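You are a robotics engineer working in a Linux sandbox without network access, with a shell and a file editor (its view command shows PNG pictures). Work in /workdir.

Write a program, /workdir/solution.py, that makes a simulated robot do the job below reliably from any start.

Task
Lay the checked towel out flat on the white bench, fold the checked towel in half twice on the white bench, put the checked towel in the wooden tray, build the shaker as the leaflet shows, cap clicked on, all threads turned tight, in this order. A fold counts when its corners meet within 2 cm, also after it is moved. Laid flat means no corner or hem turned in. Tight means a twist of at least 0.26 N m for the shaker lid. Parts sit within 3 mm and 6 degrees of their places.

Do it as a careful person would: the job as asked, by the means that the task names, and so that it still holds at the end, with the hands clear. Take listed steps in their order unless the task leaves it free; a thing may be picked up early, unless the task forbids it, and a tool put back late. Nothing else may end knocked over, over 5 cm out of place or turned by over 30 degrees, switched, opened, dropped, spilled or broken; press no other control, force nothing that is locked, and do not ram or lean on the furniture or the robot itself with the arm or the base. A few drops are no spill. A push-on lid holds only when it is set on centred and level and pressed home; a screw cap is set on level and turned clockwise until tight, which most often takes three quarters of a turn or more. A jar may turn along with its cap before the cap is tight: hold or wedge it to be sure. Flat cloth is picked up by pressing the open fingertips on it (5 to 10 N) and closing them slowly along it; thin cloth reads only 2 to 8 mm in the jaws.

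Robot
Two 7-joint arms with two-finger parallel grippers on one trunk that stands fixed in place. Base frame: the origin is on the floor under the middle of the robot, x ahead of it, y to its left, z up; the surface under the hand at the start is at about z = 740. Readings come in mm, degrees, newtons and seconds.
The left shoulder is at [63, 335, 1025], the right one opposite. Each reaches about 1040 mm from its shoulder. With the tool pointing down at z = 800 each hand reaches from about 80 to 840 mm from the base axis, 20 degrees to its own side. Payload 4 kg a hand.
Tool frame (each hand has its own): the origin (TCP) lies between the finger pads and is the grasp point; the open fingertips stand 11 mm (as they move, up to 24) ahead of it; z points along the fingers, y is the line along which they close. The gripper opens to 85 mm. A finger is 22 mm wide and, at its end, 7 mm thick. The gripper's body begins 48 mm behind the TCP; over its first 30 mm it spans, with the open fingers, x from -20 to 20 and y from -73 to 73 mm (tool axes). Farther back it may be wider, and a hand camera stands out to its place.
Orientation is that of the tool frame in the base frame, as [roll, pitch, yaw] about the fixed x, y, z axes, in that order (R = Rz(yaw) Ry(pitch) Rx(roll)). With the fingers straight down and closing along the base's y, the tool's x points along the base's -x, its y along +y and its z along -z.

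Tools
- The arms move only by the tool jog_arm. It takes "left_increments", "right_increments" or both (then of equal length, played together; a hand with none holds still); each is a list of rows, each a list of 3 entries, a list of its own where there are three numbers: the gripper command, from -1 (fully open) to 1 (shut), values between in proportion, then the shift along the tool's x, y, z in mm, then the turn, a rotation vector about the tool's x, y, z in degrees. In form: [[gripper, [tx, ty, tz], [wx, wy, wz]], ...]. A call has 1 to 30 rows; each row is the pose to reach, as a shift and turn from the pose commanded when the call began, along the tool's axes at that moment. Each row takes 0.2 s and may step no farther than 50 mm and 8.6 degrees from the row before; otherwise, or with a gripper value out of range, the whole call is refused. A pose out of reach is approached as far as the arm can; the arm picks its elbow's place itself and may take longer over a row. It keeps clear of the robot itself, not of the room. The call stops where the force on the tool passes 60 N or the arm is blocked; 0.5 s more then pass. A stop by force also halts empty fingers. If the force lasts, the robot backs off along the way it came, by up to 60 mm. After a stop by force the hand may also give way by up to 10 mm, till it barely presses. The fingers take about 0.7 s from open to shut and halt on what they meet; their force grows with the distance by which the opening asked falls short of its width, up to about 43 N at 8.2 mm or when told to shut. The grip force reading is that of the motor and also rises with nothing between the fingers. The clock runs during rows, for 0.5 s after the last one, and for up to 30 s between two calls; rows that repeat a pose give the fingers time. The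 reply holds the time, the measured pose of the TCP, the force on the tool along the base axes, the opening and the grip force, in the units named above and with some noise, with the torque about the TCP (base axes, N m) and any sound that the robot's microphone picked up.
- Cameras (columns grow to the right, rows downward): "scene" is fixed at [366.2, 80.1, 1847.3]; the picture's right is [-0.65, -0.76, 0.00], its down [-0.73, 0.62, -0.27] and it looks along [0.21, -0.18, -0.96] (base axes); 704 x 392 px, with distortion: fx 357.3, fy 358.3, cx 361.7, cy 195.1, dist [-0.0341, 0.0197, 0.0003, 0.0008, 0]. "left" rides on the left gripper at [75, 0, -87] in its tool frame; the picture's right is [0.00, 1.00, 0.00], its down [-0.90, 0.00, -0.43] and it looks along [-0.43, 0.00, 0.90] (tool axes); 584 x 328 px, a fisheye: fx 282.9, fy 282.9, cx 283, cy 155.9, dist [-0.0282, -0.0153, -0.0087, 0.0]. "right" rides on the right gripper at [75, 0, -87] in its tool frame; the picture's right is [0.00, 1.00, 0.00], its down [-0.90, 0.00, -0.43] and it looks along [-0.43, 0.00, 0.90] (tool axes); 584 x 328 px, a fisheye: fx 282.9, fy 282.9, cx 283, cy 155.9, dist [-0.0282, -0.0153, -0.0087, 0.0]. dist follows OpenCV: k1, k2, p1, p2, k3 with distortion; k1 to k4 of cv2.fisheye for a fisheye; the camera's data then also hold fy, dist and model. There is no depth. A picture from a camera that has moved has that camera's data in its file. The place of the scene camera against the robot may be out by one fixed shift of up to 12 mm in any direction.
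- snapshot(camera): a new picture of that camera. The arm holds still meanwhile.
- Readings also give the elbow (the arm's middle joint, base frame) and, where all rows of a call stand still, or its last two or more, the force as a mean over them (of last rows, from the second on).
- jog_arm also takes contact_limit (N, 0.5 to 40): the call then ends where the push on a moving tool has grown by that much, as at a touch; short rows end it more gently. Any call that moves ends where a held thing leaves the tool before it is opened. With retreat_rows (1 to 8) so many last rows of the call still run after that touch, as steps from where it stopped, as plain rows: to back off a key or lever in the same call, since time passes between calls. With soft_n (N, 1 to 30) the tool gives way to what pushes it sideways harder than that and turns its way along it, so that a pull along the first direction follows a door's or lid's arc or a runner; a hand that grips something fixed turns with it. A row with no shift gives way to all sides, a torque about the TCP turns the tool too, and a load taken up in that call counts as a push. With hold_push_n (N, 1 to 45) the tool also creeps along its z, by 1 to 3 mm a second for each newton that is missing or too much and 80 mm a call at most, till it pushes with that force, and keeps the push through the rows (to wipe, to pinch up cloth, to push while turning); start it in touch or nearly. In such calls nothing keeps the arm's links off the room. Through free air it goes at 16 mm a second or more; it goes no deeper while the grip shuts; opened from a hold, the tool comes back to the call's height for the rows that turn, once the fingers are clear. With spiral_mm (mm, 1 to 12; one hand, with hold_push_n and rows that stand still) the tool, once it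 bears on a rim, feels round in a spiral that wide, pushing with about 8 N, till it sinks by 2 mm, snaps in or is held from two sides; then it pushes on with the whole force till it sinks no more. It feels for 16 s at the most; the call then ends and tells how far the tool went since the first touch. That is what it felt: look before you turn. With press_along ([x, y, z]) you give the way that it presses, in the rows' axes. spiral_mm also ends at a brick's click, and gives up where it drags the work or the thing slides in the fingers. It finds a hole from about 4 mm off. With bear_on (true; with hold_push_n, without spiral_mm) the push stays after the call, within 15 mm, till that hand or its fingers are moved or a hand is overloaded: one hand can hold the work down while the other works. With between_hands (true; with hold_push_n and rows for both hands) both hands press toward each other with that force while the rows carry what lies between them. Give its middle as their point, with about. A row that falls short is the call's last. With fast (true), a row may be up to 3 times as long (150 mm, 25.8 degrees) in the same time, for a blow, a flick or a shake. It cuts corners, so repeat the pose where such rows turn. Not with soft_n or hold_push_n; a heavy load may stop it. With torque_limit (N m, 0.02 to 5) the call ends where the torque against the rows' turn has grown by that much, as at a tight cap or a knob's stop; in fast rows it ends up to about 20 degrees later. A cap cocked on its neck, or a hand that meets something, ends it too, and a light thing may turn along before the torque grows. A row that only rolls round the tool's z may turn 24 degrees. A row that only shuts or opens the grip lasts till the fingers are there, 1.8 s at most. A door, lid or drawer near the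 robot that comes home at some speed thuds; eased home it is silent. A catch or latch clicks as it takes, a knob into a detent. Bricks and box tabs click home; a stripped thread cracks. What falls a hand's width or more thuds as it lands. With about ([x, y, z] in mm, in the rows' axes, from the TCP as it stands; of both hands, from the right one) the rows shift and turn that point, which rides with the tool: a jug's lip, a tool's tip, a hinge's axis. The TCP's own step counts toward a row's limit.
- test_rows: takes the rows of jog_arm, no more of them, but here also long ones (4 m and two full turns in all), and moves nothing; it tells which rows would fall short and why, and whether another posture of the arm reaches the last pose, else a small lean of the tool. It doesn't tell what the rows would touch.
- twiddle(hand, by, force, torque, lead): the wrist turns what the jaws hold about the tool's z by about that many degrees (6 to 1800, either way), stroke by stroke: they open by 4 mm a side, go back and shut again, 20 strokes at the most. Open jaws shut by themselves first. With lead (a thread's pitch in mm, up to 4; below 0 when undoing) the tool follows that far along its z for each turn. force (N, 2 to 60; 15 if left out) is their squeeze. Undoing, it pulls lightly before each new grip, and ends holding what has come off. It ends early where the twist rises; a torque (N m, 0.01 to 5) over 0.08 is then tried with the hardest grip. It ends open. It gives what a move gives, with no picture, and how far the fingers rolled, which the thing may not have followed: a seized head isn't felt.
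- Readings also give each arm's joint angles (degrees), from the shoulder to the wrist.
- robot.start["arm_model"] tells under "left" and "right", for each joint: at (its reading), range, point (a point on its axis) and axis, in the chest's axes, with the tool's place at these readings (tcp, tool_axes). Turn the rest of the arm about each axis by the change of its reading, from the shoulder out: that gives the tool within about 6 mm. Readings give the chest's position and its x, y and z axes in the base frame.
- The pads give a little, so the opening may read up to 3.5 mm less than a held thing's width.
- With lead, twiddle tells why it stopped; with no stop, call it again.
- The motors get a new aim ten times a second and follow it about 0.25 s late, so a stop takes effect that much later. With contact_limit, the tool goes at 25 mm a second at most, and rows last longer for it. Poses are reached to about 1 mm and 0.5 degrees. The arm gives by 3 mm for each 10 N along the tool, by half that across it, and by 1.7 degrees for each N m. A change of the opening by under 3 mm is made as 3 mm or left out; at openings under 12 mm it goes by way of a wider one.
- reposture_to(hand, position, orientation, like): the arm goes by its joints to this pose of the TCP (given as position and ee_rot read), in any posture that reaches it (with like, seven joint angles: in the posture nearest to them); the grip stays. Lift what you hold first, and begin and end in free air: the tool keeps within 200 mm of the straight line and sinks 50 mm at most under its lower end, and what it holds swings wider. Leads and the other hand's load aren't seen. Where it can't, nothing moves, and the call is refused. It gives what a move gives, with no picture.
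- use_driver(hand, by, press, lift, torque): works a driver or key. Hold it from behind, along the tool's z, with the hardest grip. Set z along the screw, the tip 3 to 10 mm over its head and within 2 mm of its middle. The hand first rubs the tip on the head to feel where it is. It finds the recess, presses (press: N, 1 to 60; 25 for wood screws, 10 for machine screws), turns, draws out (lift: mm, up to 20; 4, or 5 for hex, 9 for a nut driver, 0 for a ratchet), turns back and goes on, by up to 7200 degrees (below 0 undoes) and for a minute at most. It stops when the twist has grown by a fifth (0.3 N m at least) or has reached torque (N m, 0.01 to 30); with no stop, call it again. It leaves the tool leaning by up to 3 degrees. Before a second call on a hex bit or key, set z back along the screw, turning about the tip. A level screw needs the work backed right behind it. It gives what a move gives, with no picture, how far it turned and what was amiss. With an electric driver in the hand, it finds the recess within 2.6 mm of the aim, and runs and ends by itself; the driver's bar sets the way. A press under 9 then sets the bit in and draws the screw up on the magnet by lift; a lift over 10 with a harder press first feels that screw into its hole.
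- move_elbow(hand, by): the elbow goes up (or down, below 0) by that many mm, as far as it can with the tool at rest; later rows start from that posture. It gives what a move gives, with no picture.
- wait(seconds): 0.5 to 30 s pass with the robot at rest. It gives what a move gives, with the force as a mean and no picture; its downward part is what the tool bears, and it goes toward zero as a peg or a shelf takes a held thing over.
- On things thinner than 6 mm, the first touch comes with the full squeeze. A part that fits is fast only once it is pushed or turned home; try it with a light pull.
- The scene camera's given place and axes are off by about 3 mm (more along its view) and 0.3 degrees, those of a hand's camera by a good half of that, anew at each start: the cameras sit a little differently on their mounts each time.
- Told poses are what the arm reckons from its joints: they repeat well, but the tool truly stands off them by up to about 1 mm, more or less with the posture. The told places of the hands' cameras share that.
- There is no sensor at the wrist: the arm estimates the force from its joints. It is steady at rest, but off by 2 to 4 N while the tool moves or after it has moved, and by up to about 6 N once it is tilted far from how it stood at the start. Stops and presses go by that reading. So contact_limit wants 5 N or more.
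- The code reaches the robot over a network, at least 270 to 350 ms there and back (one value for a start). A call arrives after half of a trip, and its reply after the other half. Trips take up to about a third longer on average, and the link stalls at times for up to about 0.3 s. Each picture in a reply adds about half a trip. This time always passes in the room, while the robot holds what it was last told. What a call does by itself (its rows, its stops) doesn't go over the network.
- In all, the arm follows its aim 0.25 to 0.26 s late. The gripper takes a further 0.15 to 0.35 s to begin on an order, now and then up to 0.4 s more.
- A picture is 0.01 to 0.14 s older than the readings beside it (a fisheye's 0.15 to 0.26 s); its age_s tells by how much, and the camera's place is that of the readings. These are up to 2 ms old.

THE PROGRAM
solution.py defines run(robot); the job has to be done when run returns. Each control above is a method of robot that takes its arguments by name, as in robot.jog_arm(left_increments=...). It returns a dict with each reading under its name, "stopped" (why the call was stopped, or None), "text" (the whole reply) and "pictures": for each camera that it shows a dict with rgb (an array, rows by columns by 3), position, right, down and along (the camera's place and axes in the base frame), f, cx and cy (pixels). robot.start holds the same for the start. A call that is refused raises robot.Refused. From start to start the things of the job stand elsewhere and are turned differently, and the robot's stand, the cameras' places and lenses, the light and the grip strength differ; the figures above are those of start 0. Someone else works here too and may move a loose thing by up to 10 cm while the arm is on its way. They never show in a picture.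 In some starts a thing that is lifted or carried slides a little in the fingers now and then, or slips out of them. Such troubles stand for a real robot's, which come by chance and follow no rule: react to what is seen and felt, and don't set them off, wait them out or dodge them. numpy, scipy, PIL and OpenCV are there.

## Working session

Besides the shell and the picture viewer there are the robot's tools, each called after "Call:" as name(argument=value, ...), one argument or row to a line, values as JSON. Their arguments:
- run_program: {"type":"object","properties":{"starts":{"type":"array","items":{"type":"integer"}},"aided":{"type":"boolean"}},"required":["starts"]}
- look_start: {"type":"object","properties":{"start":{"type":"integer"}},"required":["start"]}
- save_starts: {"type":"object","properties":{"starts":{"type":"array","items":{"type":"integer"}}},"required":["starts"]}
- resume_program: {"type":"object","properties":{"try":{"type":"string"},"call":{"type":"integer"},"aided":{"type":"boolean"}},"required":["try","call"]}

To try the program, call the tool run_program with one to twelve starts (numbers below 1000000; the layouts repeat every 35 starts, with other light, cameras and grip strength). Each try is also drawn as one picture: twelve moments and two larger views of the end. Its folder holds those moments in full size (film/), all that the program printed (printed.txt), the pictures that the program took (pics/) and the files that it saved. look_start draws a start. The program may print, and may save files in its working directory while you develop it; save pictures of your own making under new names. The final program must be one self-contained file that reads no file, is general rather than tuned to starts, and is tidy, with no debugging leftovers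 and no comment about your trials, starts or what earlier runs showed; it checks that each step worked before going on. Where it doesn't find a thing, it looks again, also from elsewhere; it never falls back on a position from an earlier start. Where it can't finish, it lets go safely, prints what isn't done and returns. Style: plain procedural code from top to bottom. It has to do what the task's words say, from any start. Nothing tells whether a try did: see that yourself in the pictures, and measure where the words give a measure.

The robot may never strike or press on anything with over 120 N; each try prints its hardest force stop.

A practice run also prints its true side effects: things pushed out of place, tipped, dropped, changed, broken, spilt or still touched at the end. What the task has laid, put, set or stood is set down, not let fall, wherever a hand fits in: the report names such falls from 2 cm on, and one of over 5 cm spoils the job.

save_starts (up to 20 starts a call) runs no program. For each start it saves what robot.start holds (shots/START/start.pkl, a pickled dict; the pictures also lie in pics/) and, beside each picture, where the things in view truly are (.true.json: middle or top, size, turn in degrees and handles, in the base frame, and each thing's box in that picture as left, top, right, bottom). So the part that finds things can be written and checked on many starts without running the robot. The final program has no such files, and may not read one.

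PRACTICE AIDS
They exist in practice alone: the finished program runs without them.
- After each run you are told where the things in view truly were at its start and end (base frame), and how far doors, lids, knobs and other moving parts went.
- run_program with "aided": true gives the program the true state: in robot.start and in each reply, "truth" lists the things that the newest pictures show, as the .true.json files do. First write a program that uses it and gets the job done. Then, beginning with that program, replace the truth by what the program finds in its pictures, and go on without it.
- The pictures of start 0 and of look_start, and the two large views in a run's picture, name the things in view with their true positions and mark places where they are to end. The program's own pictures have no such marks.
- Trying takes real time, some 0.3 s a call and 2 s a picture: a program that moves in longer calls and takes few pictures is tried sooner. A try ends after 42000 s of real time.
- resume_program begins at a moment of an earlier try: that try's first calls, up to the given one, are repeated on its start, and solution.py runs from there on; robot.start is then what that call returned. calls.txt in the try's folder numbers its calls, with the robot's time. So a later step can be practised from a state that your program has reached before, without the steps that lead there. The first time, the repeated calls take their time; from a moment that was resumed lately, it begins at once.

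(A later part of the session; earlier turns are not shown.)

```bash
cd /workdir && cat src/d_shaker.py
```

```text
# ---------------------------------------------------------------- the shaker's parts

# Width in the jaws, opening to come down with, radius; over the part's foot: where the fingertips meet something, where they hold.
PARTS = {"strainer": (9.3, 24, 27, 22, 24), "ball": (39, 60, 21, 0, 5), "ring": (60, 80, 32, 0, 1.5),
         "lid": (60.5, 80, 32, 0, 5), "cap": (26.7, 48, 15, 0, 6)}
# Height of a part's foot over the bench when it has been set on, how much more means that it stands on a rim, spirals to try then.
SEATS = {"strainer": (129, 8, (5, 8)), "ring": (124.5, 8, ()), "lid": (143, 3, (5,)), "cap": (157.5, 7, (5, 8))}
RIM = 151  # height of the bottle's mouth
# Where the right hand looks over the parts: ahead of the bench's edge, to the left of the towel's middle, pitch.
LOOKOUTS = ((160, -223, 0), (290, -263, -20), (130, -70, 0), (320, -90, -10), (90, -330, 0))

loose = {}  # the parts still to be put in, and where they were last seen


def open_bench(name):
    """A test for the points where this part may lie."""
    taken = [(loose["strainer"], 35)] if name == "ball" and loose.get("strainer") is not None else []
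    if scene.get("held"):
        taken += [(scene["work"] + [0, y], radius) for y, radius in ((0, 45), (70, 80), (150, 90))]
    taken += [(p, 22) for p in scene["outline"][::60]]
    rim = tray_rim(-50, 600)

    def test(points):
        x, y = points[..., 0], points[..., 1]
        far = np.maximum(scene["foot"](y) + 10, scene["edge"] + 410) if name in PARTS else scene["edge"] + 450
        good = (x > scene["edge"] - 5) & (x < far) & (y < rim - 10)
        for (a, b), radius in taken:
            good &= (x - a) ** 2 + (y - b) ** 2 > radius ** 2
        return good
    return test


def note_parts(pics):
    centre = np.array([scene["edge"] + 215, scene["middle"][1] - 170])
    for name in loose:
        test = open_bench(name)
        place, score = max((spot(pic, name, centre, 330, allowed=test) for pic in pics), key=lambda found: found[1])
        loose[name] = place if score >= 1 else None
        log("    >> seen", name, place.round(), round(float(score), 1))  #dev
    if not scene.get("held"):
        scene["bottle"] = bottle_pose(pics, centre, 330, open_bench("bottle"))
        log("    >> seen bottle", scene["bottle"])  #dev


def fly(p, yaw=0, tilt=UPRIGHT):
    """Takes the empty right hand to a place, over the top of everything."""
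    r = lean("right", p, yaw, tilt)
    if np.linalg.norm((p - pos("right"))[:2]) > 130 or np.linalg.norm(turn_vector(r @ rot("right").T)) > 25:
        if pos("right")[2] < TOP + 215:
            move("right", np.r_[pos("right")[:2], TOP + 230])
        above = np.r_[p[:2], max(p[2], TOP + 230)]
        swing("right", above, lean("right", above, yaw, tilt))
    move("right", p, r, 85)


def survey(wanted=None):
    """Looks over the parts from two places, and from more as long as the wanted one is not seen."""
    pics = []
    for x, y, pitch in LOOKOUTS:
        fly(np.array([scene["edge"] + x, scene["middle"][1] + y, TOP + 270]), 0, (0, pitch, 0))
        mark("survey")  #dev
        pics.append(snap("right"))
        if len(pics) >= 2:
            note_parts(pics)
            if wanted is None or dict(loose, bottle=scene["bottle"])[wanted] is not None:
                return pics
    raise Trouble(f"the {wanted} was not found")


def locate(name):
    """Looks at a part from right above it, and gives that picture."""
    for _ in range(6):
        if loose[name] is None:
            survey(name)
        guess = loose[name]
        if scene.get("held") and np.linalg.norm(guess - scene["work"]) < 110:
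            step_aside(guess)
        fly(np.r_[guess, TOP + 190])
        mark("close " + name)  #dev
        pic = snap("right")
        place, score = spot(pic, name, guess, 110, allowed=open_bench(name))
        log("    >> close", name, (place - scene["bias"]).round(1), round(float(score), 1))  #dev
        loose[name] = place - scene["bias"] if score >= 1 else None
        if score >= 1 and np.linalg.norm(place - guess) < 25:
            return pic
    raise Trouble(f"the {name} was not found")


def obstacles(but):
    """What stands about on the bench, as (place, radius, top)."""
    things = [(place, PARTS[name][2] + 22 * (name == "ring"), TOP + 48) for name, place in loose.items() if place is not None and name != but]
    if scene["bottle"] and but != "bottle":
        middle, tilt, _ = scene["bottle"]
        things.append((middle[:2], 34 if tilt < 20 else 80, TOP + 174))
    return things


def lowest(place, r, drop, things):
    """The lowest height at which the right hand, with a load that reaches down by drop, clears everything here."""
    outline = ((place, 48, -drop), (place, 78, 30), (place + 75 * r[:2, 0], 38, 55))
    return max([TOP + 20 + drop] + [top + 10 - under for centre, radius, top in things for p, reach, under in outline
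                                    if np.linalg.norm(p - centre) < radius + reach])


def free_yaw(centre, opening, things):
    """The least turn of the hand at which its fingers, and beside the bottle its body, have room."""
    def room(yaw):
        ahead, across = heading(yaw)[:2], heading(yaw + 90)[:2]
        fingers = [(centre + side * across * (opening / 2 + s), 12) for side in (1, -1) for s in (0, 12)]
        body = [(centre + side * across * 55, 22) for side in (1, -1)] + [(centre + 75 * ahead, 35)]
        return min([6] + [np.linalg.norm(p - place) - radius - reach for place, radius, top in things
                          for p, reach in fingers + body * (top > TOP + 60)])
    return max(range(-90, 91, 10), key=lambda yaw: room(yaw) - abs(yaw) / 30)


def grasp(name):
    """Feels for the surface beside a part and takes the part. Gives the TCP's place as seen from the middle of its foot."""
    width, opening, _, met, held = PARTS[name]
    for _ in range(5):
        pic, centre, things = locate(name), loose[name], obstacles(name)
        loop = [(centre + 44 * heading(loop_heading(pic, centre, TOP + 12))[:2], 24, TOP)] if name == "ring" else []
        yaw = free_yaw(centre, opening, things + loop)
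        r = lean("right", np.r_[centre, TOP + 70], yaw)
        place, reach = centre - 10 * r[:2, 2], tip_reach(opening)
        if abs(yaw) > 25:
            swing("right", np.r_[place, TOP + 200], r)
        move("right", np.r_[place, max(TOP + 58 + reach, lowest(place, r, reach, things))], r, opening)
        touched = sink("right", TOP - 7 + met + reach)
        level = pos("right")[2] - reach - met
        log("    >> touch", name, yaw, touched, round(level, 1))  #dev
        if touched and level < TOP + (16 if name == "ball" else 12):
            play({"right": [(np.r_[place, level + held + tip_reach(width)], r, opening)] * 2})
            jaws("right", 0)
            log("    >> got", name, gap("right"))  #dev
            if holds(name):
                return pos("right") - np.r_[centre, level]
            jaws("right", opening)
        move("right", np.r_[place, TOP + 190])
    raise Trouble(f"the {name} could not be picked up")


def holds(name):
    width, slack = (60, 6) if name == "bottle" else (PARTS[name][0], 9 if name == "ball" else 4.5)
    return abs(gap("right") - width) < slack


def bring(name, grip, place):
    """Carries a part low over the bench to above this place. Tells whether it is still in the fingers."""
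    start, r, things = pos("right")[:2], rot("right"), obstacles(name)
    stops = np.linspace(start, place + grip[:2], 2 + int(np.linalg.norm(place + grip[:2] - start) / 28))
    heights = [lowest(p, r, grip[2], things) for p in stops]
    way = [np.r_[p, max(heights[max(k - 1, 0):k + 2])] for k, p in enumerate(stops)] + [np.r_[stops[-1], heights[-1]]] * 2
    way[0][2] = max(way[0][2], pos("right")[2])
    play({"right": [(p, r, 0) for p in way]})
    if holds(name):
        return True
    log("    >> SLIPPED", name)  #dev
    if name in loose:
        loose[name] = pos("right")[:2] if pos("right")[2] - grip[2] < TOP + 70 else None
    rise()
    return False


def rise(z=TOP + 230):
    move("right", np.r_[pos("right")[:2], max(z, pos("right")[2])], step=30)


def set_down(name, grip, place):
    if bring(name, grip, place):
        sink("right", TOP - 8 + grip[2])
        jaws("right", PARTS[name][1])
        loose[name] = place
        rise(TOP + 190)


def free_place(pics, near):
    """An even, empty place among the parts."""
    points = grid((scene["edge"] + 200, scene["middle"][1] - 265), 190, TOP + 4, 2.0)
    steps = [np.hypot(*np.gradient(cv2.GaussianBlur(np.log(sample(pic, points).mean(-1) + 0.1), (7, 7), 0))) for pic in pics]
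    seen = np.isfinite(steps)
    even = seen.any(0) & (np.where(seen, steps, 0).sum(0) < 0.05 * seen.sum(0))
    room = np.minimum(2 * cv2.distanceTransform(np.uint8(even), cv2.DIST_L2, 3), 30)
    for place, radius, _ in obstacles(None):
        room += np.minimum(np.linalg.norm(points[..., :2] - place, axis=-1) - radius - 50, 0)
    inside = (abs(points[..., 0] - scene["edge"] - 250) < 125) & (abs(points[..., 1] - points[..., 1].mean()) < 55)
    score = np.where(inside, room - np.linalg.norm(points[..., :2] - near, axis=-1) / 60, -999)
    return points[np.unravel_index(score.argmax(), score.shape)][:2]


def make_room(pics):
    """Moves the parts that lie where the towel is to be spread. Tells whether the hand went over to them."""
    def in_the_way():
        return [name for name, place in loose.items() if place is not None and place[1] > scene["middle"][1] - WIDE / 2 - 28]
    note_parts(pics)
    if not in_the_way():
        return False
    move("left", pos("left") + [0, 100, 0])
    pics = survey()
    for _ in range(4):
        for name in in_the_way():
            place = free_place(pics, loose[name])
            log("    >> clear", name, place)  #dev
            set_down(name, grasp(name), place)
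    rise()
    return True


# ---------------------------------------------------------------- the bottle

def locate_bottle():
    for _ in range(6):
        if scene["bottle"] is None:
            survey("bottle")
        guess = scene["bottle"][0][:2]
        fly(np.r_[guess, TOP + 250])
        mark("close bottle")  #dev
        scene["bottle"] = bottle_pose([snap("right")], guess, 180, open_bench("bottle"))
        log("    >> close bottle", scene["bottle"])  #dev
        if scene["bottle"] and np.linalg.norm(scene["bottle"][0][:2] - guess) < 30:
            return scene["bottle"]
    raise Trouble("the bottle was not found")


def raise_bottle(middle, tilt, az):
    """Stands a toppled bottle up. Where the hand can't get at it for that, it lays it nearer, with its mouth ahead."""
    p, yaw = middle + 12 * bottle_axis(tilt, az), float(np.clip(az, -160, 170))
    for pitch in np.arange(tilt - (58 if abs(az) < 60 else 90), -41, -1):
        r = turn(UP * yaw) @ turn([0, pitch, 0]) @ down(0)
        if wrist_span("right", p, r) < 716:
            break
    slant, (x, y) = tilt - pitch, scene["work"]
    swing("right", p - 70 * r[:, 2] + 70 * UP, r)
    move("right", p - 70 * r[:, 2], r, 85)
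    move("right", p - 2 * r[:, 2], step=15, contact_limit=12)
    jaws("right", 0)
    if slant < 76:
        place, height, r = np.array([max(x + 60, 560), y]), 87, turn(UP * -10) @ turn([0, -slant, 0]) @ down(0)
    else:
        place, height, r = np.array([min(x, 520), y - 20]), 31, turn([0, 90 - slant, 0]) @ down(0)
    log("    >> raise", slant, pitch, yaw, gap("right"))  #dev
    if holds("bottle"):
        move("right", p + [-25, 0, 90], step=20)
    if holds("bottle"):
        swing("right", np.r_[place, TOP + 160], r)
    if holds("bottle"):
        move("right", np.r_[place, TOP + height + 16], step=20)
        sink("right", TOP + height - 12)
    scene["bottle"] = (pos("right"), 0, 0)
    jaws("right", 85)
    move("right", pos("right") - 60 * rot("right")[:, 2] + 10 * UP, step=20)
    rise(TOP + 260)


def shift_bottle(centre):
    """Carries the standing bottle to the work place. Tells whether it got there."""
    r = lean("right", np.r_[centre, TOP + 185], 0)
    move("right", np.r_[centre, TOP + 185], r)
    if not move("right", np.r_[centre, TOP + 118], step=15, contact_limit=10):
        jaws("right", 0)
    there = holds("bottle") and bring("bottle", np.array([0, 0, 118]), scene["work"]) and sink("right", TOP + 100)
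    scene["bottle"] = (pos("right"), 0, 0)
    jaws("right", 85)
    rise(TOP + 250)
    return there


def hold_bottle():
    """The left hand takes the bottle from the side. Tells whether it has it."""
    r = turn(heading(-175) * 60) @ down(95)
    p = np.r_[scene["work"] - 6 * heading(-85)[:2], TOP + 63]
    swing("left", np.r_[scene["work"] + [0, 190], TOP + 190], r)
    move("left", p - 80 * r[:, 2], r, 85)
    move("left", p, step=15)
    jaws("left", 0)
    scene["held"] = abs(gap("left") - 59) < 6
    if not scene["held"]:
        release_bottle()
    return scene["held"]


def step_aside(place):
    """The left hand carries the bottle away from a part that has come to lie beside it."""
    x, y = scene["work"]
    choices = np.clip([place[0] - 135, place[0] + 135], max(scene["edge"] + 70, 380), min(scene["edge"] + 340, 670))
    shift = max(choices, key=lambda to: min(abs(to - place[0]), 120) + 30 * ((to - place[0]) * (x - place[0]) > 0)) - x
    log("    >> step aside", shift)  #dev
    rise()
    play({"left": [here("left", 0, (shift * s, 0, z)) for s, z in ((0, 6), (0.25, 8), (0.5, 8), (0.75, 8), (1, 8), (1, 4), (1, 0), (1, 0))]})
    scene["work"] = np.array([x + shift, y])
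    scene["bottle"] = (np.r_[scene["work"], TOP + 75], 0, 0)


def release_bottle():
    jaws("left", 85)
    move("left", pos("left") - 110 * rot("left")[:, 2])
    move("left", pos("left") + [0, 90, 70])


def stand_bottle():
    scene.update(outline=np.empty((0, 2)), bottle=None)
    scene["work"] = np.array([min(scene["edge"] + 250, 580), min(scene["middle"][1] - 3, tray_rim(100, 400) - 170)])
    clear = np.r_[scene["work"] + [0, 380], TOP + 260]
    move("left", clear, lean("left", clear, -90), 85)
    placed = False
    for _ in range(10):
        middle, tilt, az = locate_bottle()
        if tilt > 20:
            raise_bottle(middle, tilt, az)
            placed = False
        elif not placed or np.linalg.norm(middle[:2] - scene["work"]) > 10:
            placed = shift_bottle(middle[:2])
        elif hold_bottle():
            scene["bottle"] = (np.r_[scene["work"], TOP + 75], 0, 0)
            return
    raise Trouble("the bottle could not be stood up and held")


# ---------------------------------------------------------------- building the shaker

def side_place():
    """A clear place beside the bottle."""
    x, y = scene["work"] + [110, -95]
    return np.array([min(x, scene["foot"](y) - 65), y])


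def hook_on(grip):
    """Dips one side of the ring or lid down beside the neck, draws that side against the neck and levels it there."""
    r = rot("right")
    way = unit(r[:, 0] * [1, 1, 0])

    def pose(offset, z, tilt):
        slant = turn(np.cross(UP, way) * tilt)
        return np.r_[scene["work"], TOP + RIM + z] + offset * way + slant @ grip, slant @ r, 0
    dip = [(4, z, 12) for z in (20, 20, 12, 6, 3, 1.5, 1.5)] + [(offset, 1.5, 12) for offset in (2, 0, -1.5, -2.5, -2.5)]
    play({"right": [pose(*step) for step in dip + [(-2.5, 0, 8), (-2.5, -1.5, 4), (-2.5, -3, 0), (-1, -4, 0), (0, -4, 0)]]})


def seat(name, grip):
    """Lowers the held part on to the bottle, feeling round for its place if it bears on a rim. Tells whether it went in."""
    height, slack, spirals = SEATS[name]
    if name in ("ring", "lid"):
        hook_on(grip)
        log("    >> hooked", now["reply"]["right_force"])  #dev
    for spiral in (*spirals, 0):
        sink("right", TOP + height + grip[2] - 6)
        log("    >> seat", name, round(pos("right")[2] - grip[2], 1), ((pos("right") - grip)[:2] - scene["work"]).round(1))  #dev
        tw("seat " + name, "right")  #dev
        if pos("right")[2] - grip[2] < TOP + height + slack:
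            return holds(name)
        if spiral and holds(name):
            bear({"right": [here("right", 0)] * 3}, 10, spiral_mm=spiral, press_along=downward("right"))
    return False


def fit(name, finish):
    """Fetches a part, brings it over the bottle and finishes it there. The lid and the cap are first set level on the bench."""
    for _ in range(5):
        grip = grasp(name)
        if name in ("lid", "cap") and np.linalg.norm(loose[name] - side_place()) > 20:
            set_down(name, grip, side_place())
        elif bring(name, grip, scene["work"]):
            if finish(name, grip):
                del loose[name]
                rise()
                return
            rise(TOP + 190 + grip[2])
            set_down(name, grip, side_place())
    raise Trouble(f"the {name} could not be put on")


def drop_in(name, grip):
    if sink("right", TOP + 147 + grip[2], 8):
        return False
    jaws("right", 52)
    return True


def set_on(name, grip):
    if not seat(name, grip):
        return False
    jaws("right", PARTS[name][1] - 8)
    return True


def twist(by, **options):
    """Turns the lid stroke by stroke. Gives how far the fingers rolled, and whether the twist rose."""
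    stopped = call("twiddle", hand="right", by=by, force=20, lead=math.copysign(3.5, by), **options)
    now["right"] = gap("right")
    return abs(float(re.search(r"fingers rolled: (\S+)", now["reply"]["text"])[1])), "torque" in stopped


def screw_on(name, grip):
    if not seat(name, grip):
        return False
    total, tight = 0, False
    while not tight and total < 2000:
        rolled_by, tight = twist(1080, torque=0.42)
        total += max(rolled_by, 1 if tight else 300)
    tw("screwed", "right")  #dev
    if tight and total > 250:
        jaws("right", 76)
        return True
    twist(-total - 180 if tight else -180)
    jaws("right", 0)
    return False


def click_on(name, grip):
    now["heard"] = ""
    clicked = lambda: bool(re.search("snap|click", now["heard"]))
    if not seat(name, grip):
        return False
    bear({"right": [here("right", 0)] * 10}, 45, press_along=downward("right"))
    tw("pressed", "right")  #dev
    jaws("right", 40)
    for _ in range(3):
        if not clicked():
            move("right", np.r_[pos("right")[:2], TOP + 215], step=15)
            jaws("right", 0)
            sink("right", TOP + 192)
            bear({"right": [here("right", 0)] * 10}, 45, press_along=downward("right"))
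            tw("pressed again", "right")  #dev
    if not clicked():
        raise Trouble("the cap was not heard to click")
    return True


def true_up_camera():
    """The strainer in the bottle's mouth is at a known place: where the camera sees it tells the camera's own error."""
    fly(np.r_[scene["work"], TOP + 300])
    mark("bias")  #dev
    place, score = spot(snap("right"), "strainer", scene["work"], 15, TOP + SEATS["strainer"][0])
    log("    >> bias", (place - scene["work"]).round(1), round(float(score), 1))  #dev
    if score >= 1 and np.linalg.norm(place - scene["work"]) < 6:
        scene["bias"] = place - scene["work"]


def build_shaker():
    stand_bottle()
    fit("ball", drop_in)
    fit("strainer", set_on)
    true_up_camera()
    fit("ring", set_on)
    fit("lid", screw_on)
    fit("cap", click_on)
    release_bottle()
    tw("end", "right")  #dev


# ---------------------------------------------------------------- the job

def spread_towel():
    pics = find_scene()
    if make_room(pics) | nudge_tray():
        pics = look_down(scene["middle"])
    lay_flat(pics)


def let_go_safely():
    """Lowers what the hands hold till it is borne, opens them and draws them back."""
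    for hand in reversed(HANDS):
        try:
            if now[hand] == 0 and gap(hand) > 0.4 and not (hand == "left" and scene.get("held")):
                if gap(hand) < 7:
                    move(hand, np.r_[max(pos(hand)[0], scene["edge"] + 250), pos(hand)[1:]], step=20)
                move(hand, pos(hand) - UP * max(0, tip(hand)[2] - TOP - 15), step=5, contact_limit=8)
            jaws(hand, min(85, gap(hand) + 25))
            move(hand, pos(hand) - 70 * rot(hand)[:, 2] + 30 * UP, step=20)
        except (Trouble, now["robot"].Refused):
            print(f"The {hand} hand could not be drawn back.")


def run(robot):
    for memory in (now, aim, scene, loose):
        memory.clear()
    now.update(robot=robot, reply=robot.start, heard="", left=85, right=85)
    scene.update(bias=np.zeros(2))
    loose.update(dict.fromkeys(PARTS))
    steps = [("laying the towel flat", spread_towel), ("the first fold", fold_across), ("the second fold", fold_along),
             ("putting the towel in the tray", put_in_tray), ("building the shaker", build_shaker)]
    return dev_run(steps)  #dev
    for k, (_, step) in enumerate(steps):
        try:
            step()
        except (Trouble, robot.Refused) as trouble:
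            let_go_safely()
            print(f"Stopped: {trouble}. Not done: {', '.join(name for name, _ in steps[k:])}.")
            return
    print("The towel lies folded in the tray and the shaker is built.")
```

```bash
cd /workdir && cat src/z_dev.py src/variants.py build.py ed.py mock2.py; cat sm3.py shl.sh lg2.sh; ls runs | tail -15
```

```text
import time, traceback
LOG = open("log.txt", "w")
DEV = dict(n=0, pics=0, tag="", t0=time.time())
SHORT = {"wire mixing ball": "ball", "strainer": "strainer", "carry ring": "ring", "shaker lid": "lid", "spout cap": "cap", "shaker bottle": "bottle"}


def log(*a):
    print(*a, file=LOG, flush=True)


def log_reply(control, arguments, reply):
    DEV["n"] += 1
    who = [f.name for f in traceback.extract_stack()[:-2] if f.name not in ("play", "move", "call")][-2:]
    for h in HANDS:
        if arguments.get("hand") == h or h + "_increments" in arguments:
            log(DEV["n"], "t", reply["t"], h[0], reply[h + "_position"], [round(v) for v in reply[h + "_ee_rot"]], "F", reply[h + "_force"], "gap", reply[h + "_finger_gap"], reply[h + "_finger_force"], "q", [round(v) for v in reply[h + "_joint angles"]], "el", [round(v) for v in reply[h + "_elbow"]], "/".join(who), reply["stopped"] or "")
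    for text in reply["text"].split("\n"):
        if text and not text.startswith(("t:", "left_", "right_", "chest", "left joints allow", "right joints allow", "hardest", "stops so far", "stopped")):
            log("    !!", text)


def mark(tag):
    DEV["tag"] = tag


def log_snap(hand, reply):
    DEV["n"] += 1
    log(DEV["n"], "snap", hand, gap(hand), DEV["tag"])
    for t in reply.get("truth", []):
        if t["name"] == "checked towel":
            log("   TW", DEV["tag"], DEV["n"], [[int(a) for a in c] for c in t["own_corners"]], t["lies_open"], t["top_z"])
        elif t["name"] in SHORT:
            log("   AT", SHORT[t["name"]], t["centre"], t["tilt"], t["yaw"], t["foot_top_z"])
        elif t["name"] == "linen tray":
            log("   TR", t["top"], t["yaw"] + 90)


def tw(tag, hand):
    mark(tag)
    snap(hand)
    mark("")


def which(robot):
    st = robot.start
    v = np.array(st["left_position"][:2] + st["right_position"][:2] + list(st["pictures"]["scene"]["position"]) + list(st["pictures"]["right"]["position"]) + list(st["pictures"]["left"]["position"]))
    s = min(TAB, key=lambda s: np.linalg.norm(np.array(TAB[s]) - v))
    return s if np.linalg.norm(np.array(TAB[s]) - v) < 2 else None


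def dump_towel():
    p = np.array([scene["edge"] + 200, scene["middle"][1] - 280, 1000])
    rise(); swing("right", p, lean("right", p, 0))
    p = np.r_[scene["middle"] + [0, 100], 1000]
    move("left", np.r_[max(pos("left")[0], 380), pos("left")[1], 960]); swing("left", p, lean("left", p, -90)); jaws("left", 85)
    outline = towel_outline([snap("left")], scene["middle"], 330)
    if outline is not None and outline.mean(0)[1] < tray_rim(0, 500):
        c = outline[np.linalg.norm(outline - outline.mean(0), axis=1).argmin()]
        pinch({"left": (c, -90)}, 60)
        sweep({"left": np.r_[c, 1130]}, 9)
        sweep({"left": np.r_[scene["tray"][0] + [0, 60], 1130]}, 9)
        sweep({"left": np.r_[scene["tray"][0] + [0, 40], 830]}, 8)
        let_go(["left"], 50, 160)


def trials(name, offsets):
    grip = None
    for off in offsets:
        if grip is None:
            grip = grasp(name)
            if not bring(name, grip, scene["work"]):
                grip = None
                continue
        work = scene["work"]
        scene["work"] = work + off
        ok = seat(name, grip)
        scene["work"] = work
        log("    >> TRIAL", name, off, ok)
        if ok:
            z = TOP + SEATS[name][0] + grip[2] + 0.3
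            play({"right": [(np.r_[work + grip[:2], z], rot("right"), 72)] * 4 + [(np.r_[work + grip[:2], z], rot("right"), 0)] * 5})
            if off is offsets[-1]:
                jaws("right", 72); rise(); del loose[name]
                return
            move("right", pos("right") + 45 * UP, step=10)
        else:
            rise(TOP + 190 + grip[2])
            set_down(name, grip, side_place())
            grip = None


def trial_run(v):
    stand_bottle()
    fit("strainer", set_on)
    true_up_camera()
    for name in ("ring", "lid"):
        if v.get(name):
            trials(name, v[name])


def dev_run(steps):
    s = which(now["robot"])
    v = VARIANTS.get(s, {})
    globals().update(v)
    log("    >> variant", s, v)
    try:
        try:
            if v.get("SKIP"):
                make_room(find_scene())
                raise Trouble("skipped")
            for name, step in steps[:4]:
                log("    >> STEP", name, now["reply"]["t"])
                step()
        except Trouble as e:
            log("    !! TROUBLE", e, [f.name for f in traceback.extract_tb(e.__traceback__)])
            print("TROUBLE", e)
            if not v.get("SKIP"):
                tw("trouble", "left"); snap("right")
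                let_go_safely()
            if not TOWEL_ONLY:
                dump_towel()
        if not TOWEL_ONLY:
            log("    >> STEP shaker", now["reply"]["t"])
            trial_run(v) if v.get("ring") or v.get("lid") else build_shaker()
        log("    >> STEP end", now["reply"]["t"])
    except Exception as e:
        log("    !! EXC", traceback.format_exc())
        print("EXC", traceback.format_exc().split("\n")[-2][:100])
        let_go_safely()
TOWEL_ONLY = False
V = lambda high, over, lean, at: dict(TOWEL_ONLY=True, HIGH=high, OVER=over, LEAN=lean, GRIP_AT=at)
O = [[0, 0], [2, 0], [-2, 0], [0, 2], [0, -2], [-2, 2], [3, -2]]
VARIANTS = {0: V(126, 8, 45, 30), 1: V(142, 4, 40, 45), 9: V(142, 12, 40, 30), 11: V(126, 8, 40, 45), 12: V(134, 8, 40, 60),
            16: V(142, 4, 45, 30), 17: V(134, 12, 40, 45), 22: V(142, 8, 40, 45), 30: V(134, 4, 40, 30),
            8: dict(SKIP=True, ring=O[:3]), 3: dict(SKIP=True, ring=O), 24: dict(SKIP=True, ring=O[:1], lid=O[1:])}
import sys,re
src=''.join(open('/workdir/src/'+f).read() for f in('a_motion.py','b_eyes.py','c_towel.py','d_shaker.py'))
if sys.argv[1]=='dev':
    src+=open('/workdir/src/z_dev.py').read()+'\n\n'+open('/workdir/which.py').readline()+open('/workdir/src/variants.py').read()
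else:
    src=''.join(l for l in src.splitlines(True) if not l.rstrip().endswith('#dev'))
open(sys.argv[2] if len(sys.argv)>2 else '/workdir/solution.py','w').write(src)
def sub(f,a,b):
    s=open(f).read(); assert s.count(a)>=1,(f,a[:60]); open(f,'w').write(s.replace(a,b,1))
def between(f,a,b,new):
    s=open(f).read(); i=s.index(a); j=s.index(b,i); open(f,'w').write(s[:i]+new+s[j:])
A='/workdir/src/a_motion.py';C='/workdir/src/c_towel.py';B='/workdir/src/b_eyes.py';D='/workdir/src/d_shaker.py';Z='/workdir/src/z_dev.py'
import sys,os,pickle,json,numpy as np,importlib.util,traceback,warnings
sys.path.insert(0,'/workdir')
from scipy.spatial.transform import Rotation as Rot
from lib0 import loadpic,truth
import ds
from mock import balls,clear,Refused
class Mock:
    Refused=Refused
    def __init__(s,start,m,runs):
        s.m=m;s.start=pickle.load(open(f'/workdir/shots/{start}/start.pkl','rb'));s.r={k:v for k,v in s.start.items() if k not in('pictures','arm_model')}
        s.r['text']='';s.r['stopped']=None;s.I=[d for r in runs for d in ds.items(r)];s.k={}
    def st(s): return [f.name for f in traceback.extract_stack()]
    def where(s): return [f.name+str(f.lineno) for f in traceback.extract_stack()[:-2] if f.name not in('play','move','call','ik','jog_arm')][-3:]
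    def ik(s,h):
        p=np.array(s.r[h+'_position']);r=Rot.from_euler('xyz',s.r[h+'_ee_rot'],degrees=True).as_matrix()
        w=s.m.wrist_span(h,p,r)
        if not 262<w<724: print('  reach?',h,np.round(p),round(w),s.where())
    def jog_arm(s,left_increments=None,right_increments=None,**kw):
        json.dumps([left_increments,right_increments,kw]);s.r['stopped']=None;s.r['text']='';S=s.st()
        if left_increments and right_increments: assert len(left_increments)==len(right_increments)
        cur={h:(np.array(s.r[h+'_position']),Rot.from_euler('xyz',s.r[h+'_ee_rot'],degrees=True)) for h in('left','right')};best=999
        for k in range(len(left_increments or right_increments)):
            B=[]
            for h,rows in(('left',left_increments),('right',right_increments)):
                p,r=cur[h];g=s.r[h+'_finger_gap']
                if rows: p,r,g=p+r.apply(rows[k][1]),r*Rot.from_rotvec(rows[k][2],degrees=True),(1-rows[k][0])*42.5
                B.append(balls(p,r.as_matrix(),g))
            best=min(best,clear(*B))
        if best<25: print('  CLOSE',round(best),s.where())
        for h,rows in(('left',left_increments),('right',right_increments)):
            if not rows: continue
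            assert len(rows)<=30
            p,r=cur[h];t0,w0=np.zeros(3),Rot.identity()
            for g,t,w in rows:
                W=Rot.from_rotvec(w,degrees=True);d=(w0.inv()*W).as_rotvec(degrees=True)
                if np.linalg.norm(t-t0)>50 or np.linalg.norm(d)>8.6: print('  REFUSED',h,np.linalg.norm(t-t0),d,s.where())
                t0,w0=np.array(t),W
            q=p+r.apply(t0)
            if 'sink' in S and 'drop_in' not in S: q[2]+=10 if 'grasp' in S else 6;s.r['stopped']='stopped in row 3 (right hand): the force on the tool changed by as much as was asked'
            if 'click_on' in S and 'hold_push_n' in kw: s.r['text']='heard: snap'
            s.r[h+'_position']=list(q);s.r[h+'_ee_rot']=list((r*w0).as_euler('xyz',degrees=True))
            g=(1-g)*42.5
            if g<1:
                g=3.0
                fr=[f for f,_ in traceback.walk_stack(None) if 'name' in f.f_locals and f.f_locals['name'] in s.m.PARTS]
                if fr: g=s.m.PARTS[fr[0].f_locals['name']][0]
                if 'stand_bottle' in S: g=60
            s.r[h+'_finger_gap']=g;s.r[h+'_finger_force']=30;s.ik(h)
        s.r['t']+=0.2*len(left_increments or right_increments)+0.9
        return dict(s.r)
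    def reposture_to(s,hand,position,orientation,like=None):
        json.dumps([position,orientation,like]);s.r['stopped']=None
        s.r['t']+=1+np.abs(np.array(like)-s.r[hand+'_joint angles']).max()/20;s.r[hand+'_joint angles']=like
        e=np.linalg.norm(s.m.tool_pose(hand,like)[0]-position)
        if e>3: print('  ik miss',e,s.where())
        s.r[hand+'_position']=position;s.r[hand+'_ee_rot']=orientation;s.ik(hand);return dict(s.r)
    def move_elbow(s,**k): return dict(s.r)
    def twiddle(s,**k): json.dumps(k);return dict(s.r,text='fingers rolled: 700.0',stopped='the twist at the wrist rose to the torque asked for')
    def snapshot(s,camera):
        s.r['t']+=0.6;tag=s.m.DEV['tag'];I=s.I;S=s.st();d=None
        def at(t,o=0):
            k=[i for i,d in enumerate(I) if d['tag']==t]
            return I[k[0]+o] if k else None
        if 'look_at_tray' in S: d=at('stowed')
        elif tag in('start','l1','flat','f1') and 'look_down' in S: d=at(tag,-1 if camera=='left' else 0)
        elif 'take_left_side' in S and camera=='right': d=at('c shut',1)
        elif tag=='f2 top': d=at(tag,0 if camera=='left' else 1)
        elif tag=='f2 pull': d=at('f2 laid',0 if camera=='left' else 1)
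        elif tag=='packet': d=at('f2',1) if camera=='right' else at('stowed')
        elif tag=='survey':
            A=[d for d in I if d['name']];s.k[tag]=s.k.get(tag,-1)+1;d=A[s.k[tag]%2] if A else None
        elif tag.startswith('close'):
            A=[d for d in I if d['name'] and s.m.SHORT[d['name']]==tag[6:]]
            d=min(A,key=lambda d:np.linalg.norm(loadpic(d['f'])['position'][:2]-[75,0]-s.r['right_position'][:2])) if A else None
        return dict(pictures={camera:loadpic(d['f']) if d else s.start['pictures'][camera]})
if __name__=='__main__':
    runs=[os.path.abspath(r) for r in sys.argv[2:]];st=int(runs[0].split('start')[-1])
    os.makedirs('/tmp/w',exist_ok=True);os.chdir('/tmp/w');sp=importlib.util.spec_from_file_location('m','/workdir/solution.py');m=importlib.util.module_from_spec(sp);sp.loader.exec_module(m)
    R=Mock(st,m,runs)
    if sys.argv[1]=='towel':
        m.TOWEL_ONLY=True;pp=m.prepared
        def wide(pic,o):
            p=pp(pic,o)
            if 'look_down' in R.st(): p['free']=p['free']|(np.indices(p['free'].shape)[0]<215)
            return p
        m.prepared=wide;m.look_at_tray=lambda g:m.scene['tray']
    else:
        spot=m.spot;m.spot=lambda pic,name,c,*a,**k:(np.array(c),2.) if m.DEV['tag'].startswith('close') and np.linalg.norm(c-m.side_place())<5 else spot(pic,name,c,*a,**k)
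        bp=m.bottle_pose;m.bottle_pose=lambda pics,c,*a:(np.r_[c,815],0,0) if np.linalg.norm(c-m.scene['work'])<5 else bp(pics,c,*a)
        def go(steps):
            T=truth(st);o=np.array(T['white bench']['top'][:2]);t=T['linen tray']
            m.scene.update(middle=o-[133,317],edge=o[0]-350,foot=lambda y:o[0]+90+0*y,tray=(np.array(t['top'][:2]),t['yaw']+90))
            R.r['left_position']=[500,250,1000];m.build_shaker()
        m.dev_run=go
    m.run(R);print('ok t',round(R.r['t']))
import sys,re,json,numpy as np,itertools
for run in sys.argv[1:]:
    print('\n==',run[-11:],end=' ');last=None
    for l in open(run+'/log.txt'):
        m=re.match(r'\s+TW (.*) (\d+) (\[\[.*\]\]) (\S+) (\S+)',l)
        if m:
            T=np.array(json.loads(m[3]));d=lambda i,j,n=2:','.join('%d'%v for v in(T[i]-T[j])[:n])
            if last==(m[1],int(m[2])-1): continue
            last=(m[1],int(m[2]))
            if m[1]=='flat': print('flat',m[4],*['%d'%np.linalg.norm(T[i]-T[j]) for i,j in((0,1),(3,2),(0,3),(1,2))],end='; ')
            elif m[1] in('f1',): print('f1 AD',d(0,3),'BC',d(1,2),end='')
            elif m[1] in('c shut',): print('\n  ',m[1],'AD',d(0,3,3),'z',T[0][2],'AB',d(0,1),'BC',d(1,2),end='')
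            elif m[1] in('f2 pull','f2 laid','f2 open','packet','t pushed','t pinched','t laid','end'): print('\n  ',m[1],'A-C',d(0,2,3),'D-C',d(3,2,3),'B-C',d(1,2),'C',T[2][:2],'max %d'%max(np.linalg.norm(a-b) for a,b in itertools.combinations(T,2)),end='')
        elif re.search('>> (scoop|overhang|outer|corners|rod end|base|variant)',l): print(' [',re.sub(r'array|\.\d*|dtype=float64','',l.strip()[3:]),']',end='')
        elif re.search('TROUBLE|meet|Refus|Error|REFUSED',l): print('\n    !!',l.strip()[-90:],end='')
    print()
#!/bin/bash
# shaker notes of a run
sed -n '/STEP shaker/,$p' $1/log.txt | grep -E '^    (>>|!!)' | grep -v -E '>> seen|fingers rolled|strokes' | sed -E 's/^ +//; s/np.float64//g; s/array//g; s/(\.[0-9])[0-9]+/\1/g; s/ +/ /g; s/^>> //' | cut -c1-${2:-90} | tr '\n' ';'; echo
#!/bin/bash
# lg2.sh run from_call to_call
awk -v a=$2 -v b=$3 '/^[0-9]+ /{n=$1} n>=a && n<=b' $1/log.txt | grep -v -E '^   (AT|TR) ' | sed -E 's/ q \[[^]]*\] el \[[^]]*\]//; s/stopped in //; s/the force on the tool changed by as much as was asked/TOUCH/' | cut -c1-${4:-170}
030_start30
030_start8
030_start9
031_start0
031_start1
031_start11
031_start12
031_start16
031_start17
031_start22
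031_start24
031_start3
031_start30
031_start8
031_start9
```

```bash
cd /workdir && for s in 9 17 11; do echo == $s; grep -n -B1 -A1 'meet the other' runs/031_start$s/log.txt | cut -c1-330 | head -24; done
```

```text
== 9
399-108 t 249.5 l [269.4, -242.5, 823.0] [-145, 0, -90] F [1.4, 0.0, 2.0] gap 78.4 0.0 q [86, 52, -1, 78, 44, 56, -24] el [87, -3, 1281] put_in_tray/grip_overhang 
400:    !! left hand out of reach, approached as far as the arm can: row 1 (row 1: the arm would meet the other arm; short by 42.0 mm and 0.0 degrees)
401-109 t 250.6 l [269.4, -242.5, 822.9] [-145, 0, -90] F [1.4, 0.1, 2.0] gap 78.4 0.0 q [86, 53, -1, 78, 44, 56, -24] el [87, -3, 1281] put_in_tray/grip_overhang 
402:    !! left hand out of reach, approached as far as the arm can: row 1 (row 1: the arm would meet the other arm; short by 5.0 mm and 0.0 degrees)
403-110 t 251.6 l [269.4, -242.5, 823.0] [-145, 0, -90] F [1.4, 0.1, 1.9] gap 78.4 0.1 q [86, 53, -1, 78, 44, 56, -24] el [87, -3, 1281] put_in_tray/grip_overhang 
404:    !! left hand out of reach, approached as far as the arm can: row 1 (row 1: the arm would meet the other arm; short by 29.0 mm and 0.0 degrees)
405-111 snap left 78.4 under
--
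414-112 t 254.5 l [286.0, -243.2, 777.8] [-145, 0, -90] F [1.9, 0.0, 1.6] gap 26.1 0.0 q [79, 58, -11, 78, 56, 57, -32] el [132, -18, 1250] put_in_tray/grip_overhang 
415:    !! left hand out of reach, approached as far as the arm can: row 5 (row 5: the arm would meet the other arm; short by 9.0 mm and 0.0 degrees)
416-113 t 261.3 l [285.8, -242.8, 781.1] [-145, 0, -90] F [0.4, 0.3, 0.9] gap 1.6 38.1 q [79, 58, -11, 78, 56, 58, -32] el [131, -17, 1252] grip_overhang/clamp 
--
428-116 t 267.4 l [395.3, -242.7, 967.5] [-169, 0, -90] F [0.6, 0.3, -0.6] gap 1.6 38.0 q [55, 52, -27, 44, 32, 84, 15] el [253, 61, 1284] put_in_tray/sweep 
429:    !! left hand out of reach, approached as far as the arm can: row 11 (row 11: the arm would meet the other arm; short by 18.0 mm and 2.0 degrees)
430-117 t 271.0 l [591.1, 118.2, 1052.8] [180, 0, -93] F [-1.6, -1.4, -0.4] gap 1.6 38.2 q [8, 42, -34, 50, 22, 94, 59] el [335, 297, 1342] put_in_tray/sweep 
== 17
394-96 t 204.1 l [206.1, -218.1, 783.4] [-152, -2, 0] F [-0.4, 1.5, 0.5] gap 13.2 0.1 q [70, 79, -45, 30, -134, -108, 88] el [208, -55, 1109] fold_along/smooth 
395:    !! left hand out of reach, approached as far as the arm can: row 1 (row 1: the arm would meet the other arm; short by 24.0 mm and 0.0 degrees)
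396-97 t 206.1 l [206.5, -218.6, 770.0] [-152, -2, 0] F [-0.8, 3.2, 2.5] gap 0.0 29.3 q [70, 80, -45, 30, -133, -107, 88] el [209, -56, 1101] smooth/bear 
397-98 t 207.4 l [206.3, -218.4, 784.3] [-152, -2, 0] F [-0.9, 2.4, 1.0] gap 0.0 29.9 q [70, 79, -46, 30, -133, -108, 88] el [208, -55, 1109] fold_along/smooth 
398:    !! left hand out of reach, approached as far as the arm can: row 3 (row 3: the arm would meet the other arm; short by 36.0 mm and 0.0 degrees)
399-99 t 210.3 l [378.6, 75.9, 959.8] [180, 0, 0] F [-0.9, 1.5, 1.3] gap 85.2 0.0 q [-6, 37, -73, 100, -142, -72, 104] el [307, 368, 1363] dev_run/fold_along 
--
428-108 t 235.9 l [216.1, -210.3, 872.3] [-146, 0, -90] F [-0.1, -0.3, -1.8] gap 85.2 0.1 q [92, 45, 1, 84, 40, 60, -25] el [53, 34, 1324] put_in_tray/swing 
429:    !! left hand out of reach, approached as far as the arm can: row 10 (row 10: the arm would meet the other arm; short by 8.0 mm and 1.0 degrees)
430-109 t 241.3 r [439.1, -200.6, 758.4] [180, 0, 0] F [1.1, 0.1, 0.9] gap 69.9 0.1 q [20, 39, 2, 115, -3, 26, -15] el [311, -243, 1351] dev_run/put_in_tray 
--
441-112 t 244.6 l [217.3, -215.4, 784.6] [-145, 0, -90] F [0.4, 1.8, -0.4] gap 78.0 0.0 q [93, 54, 2, 85, 44, 52, -34] el [48, -8, 1275] put_in_tray/grip_overhang 
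442:    !! left hand out of reach, approached as far as the arm can: row 1 (row 1: the arm would meet the other arm; short by 4.0 mm and 0.0 degrees)
443-113 t 245.6 l [217.3, -215.3, 784.9] [-145, 0, -90] F [0.5, 1.8, -0.2] gap 78.0 0.0 q [93, 54, 2, 85, 44, 52, -34] el [48, -8, 1275] put_in_tray/grip_overhang 
444:    !! left hand out of reach, approached as far as the arm can: row 1 (row 1: the arm would meet the other arm; short by 5.0 mm and 0.0 degrees)
445-114 t 246.6 l [217.3, -215.3, 784.8] [-145, 0, -90] F [0.5, 1.9, -0.2] gap 78.0 0.0 q [93, 54, 2, 85, 44, 52, -34] el [48, -8, 1275] put_in_tray/grip_overhang 
446:    !! left hand out of reach, approached as far as the arm can: row 1 (row 1: the arm would meet the other arm; short by 17.0 mm and 0.0 degrees)
447-115 snap left 78.0 under
--
456-116 t 248.9 l [233.2, -215.8, 778.2] [-145, 0, -90] F [-0.5, 0.7, 0.0] gap 39.3 0.3 q [92, 54, 4, 85, 43, 50, -31] el [51, -12, 1270] put_in_tray/grip_overhang 
457:    !! left hand out of reach, approached as far as the arm can: row 3 (row 3: the arm would meet the other arm; short by 4.0 mm and 0.0 degrees)
458-117 t 251.3 l [233.5, -215.5, 781.3] [-145, 0, -90] F [-0.9, -0.4, 0.4] gap 12.9 26.1 q [92, 54, 4, 85, 43, 51, -31] el [52, -11, 1272] grip_overhang/clamp 
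== 11
```

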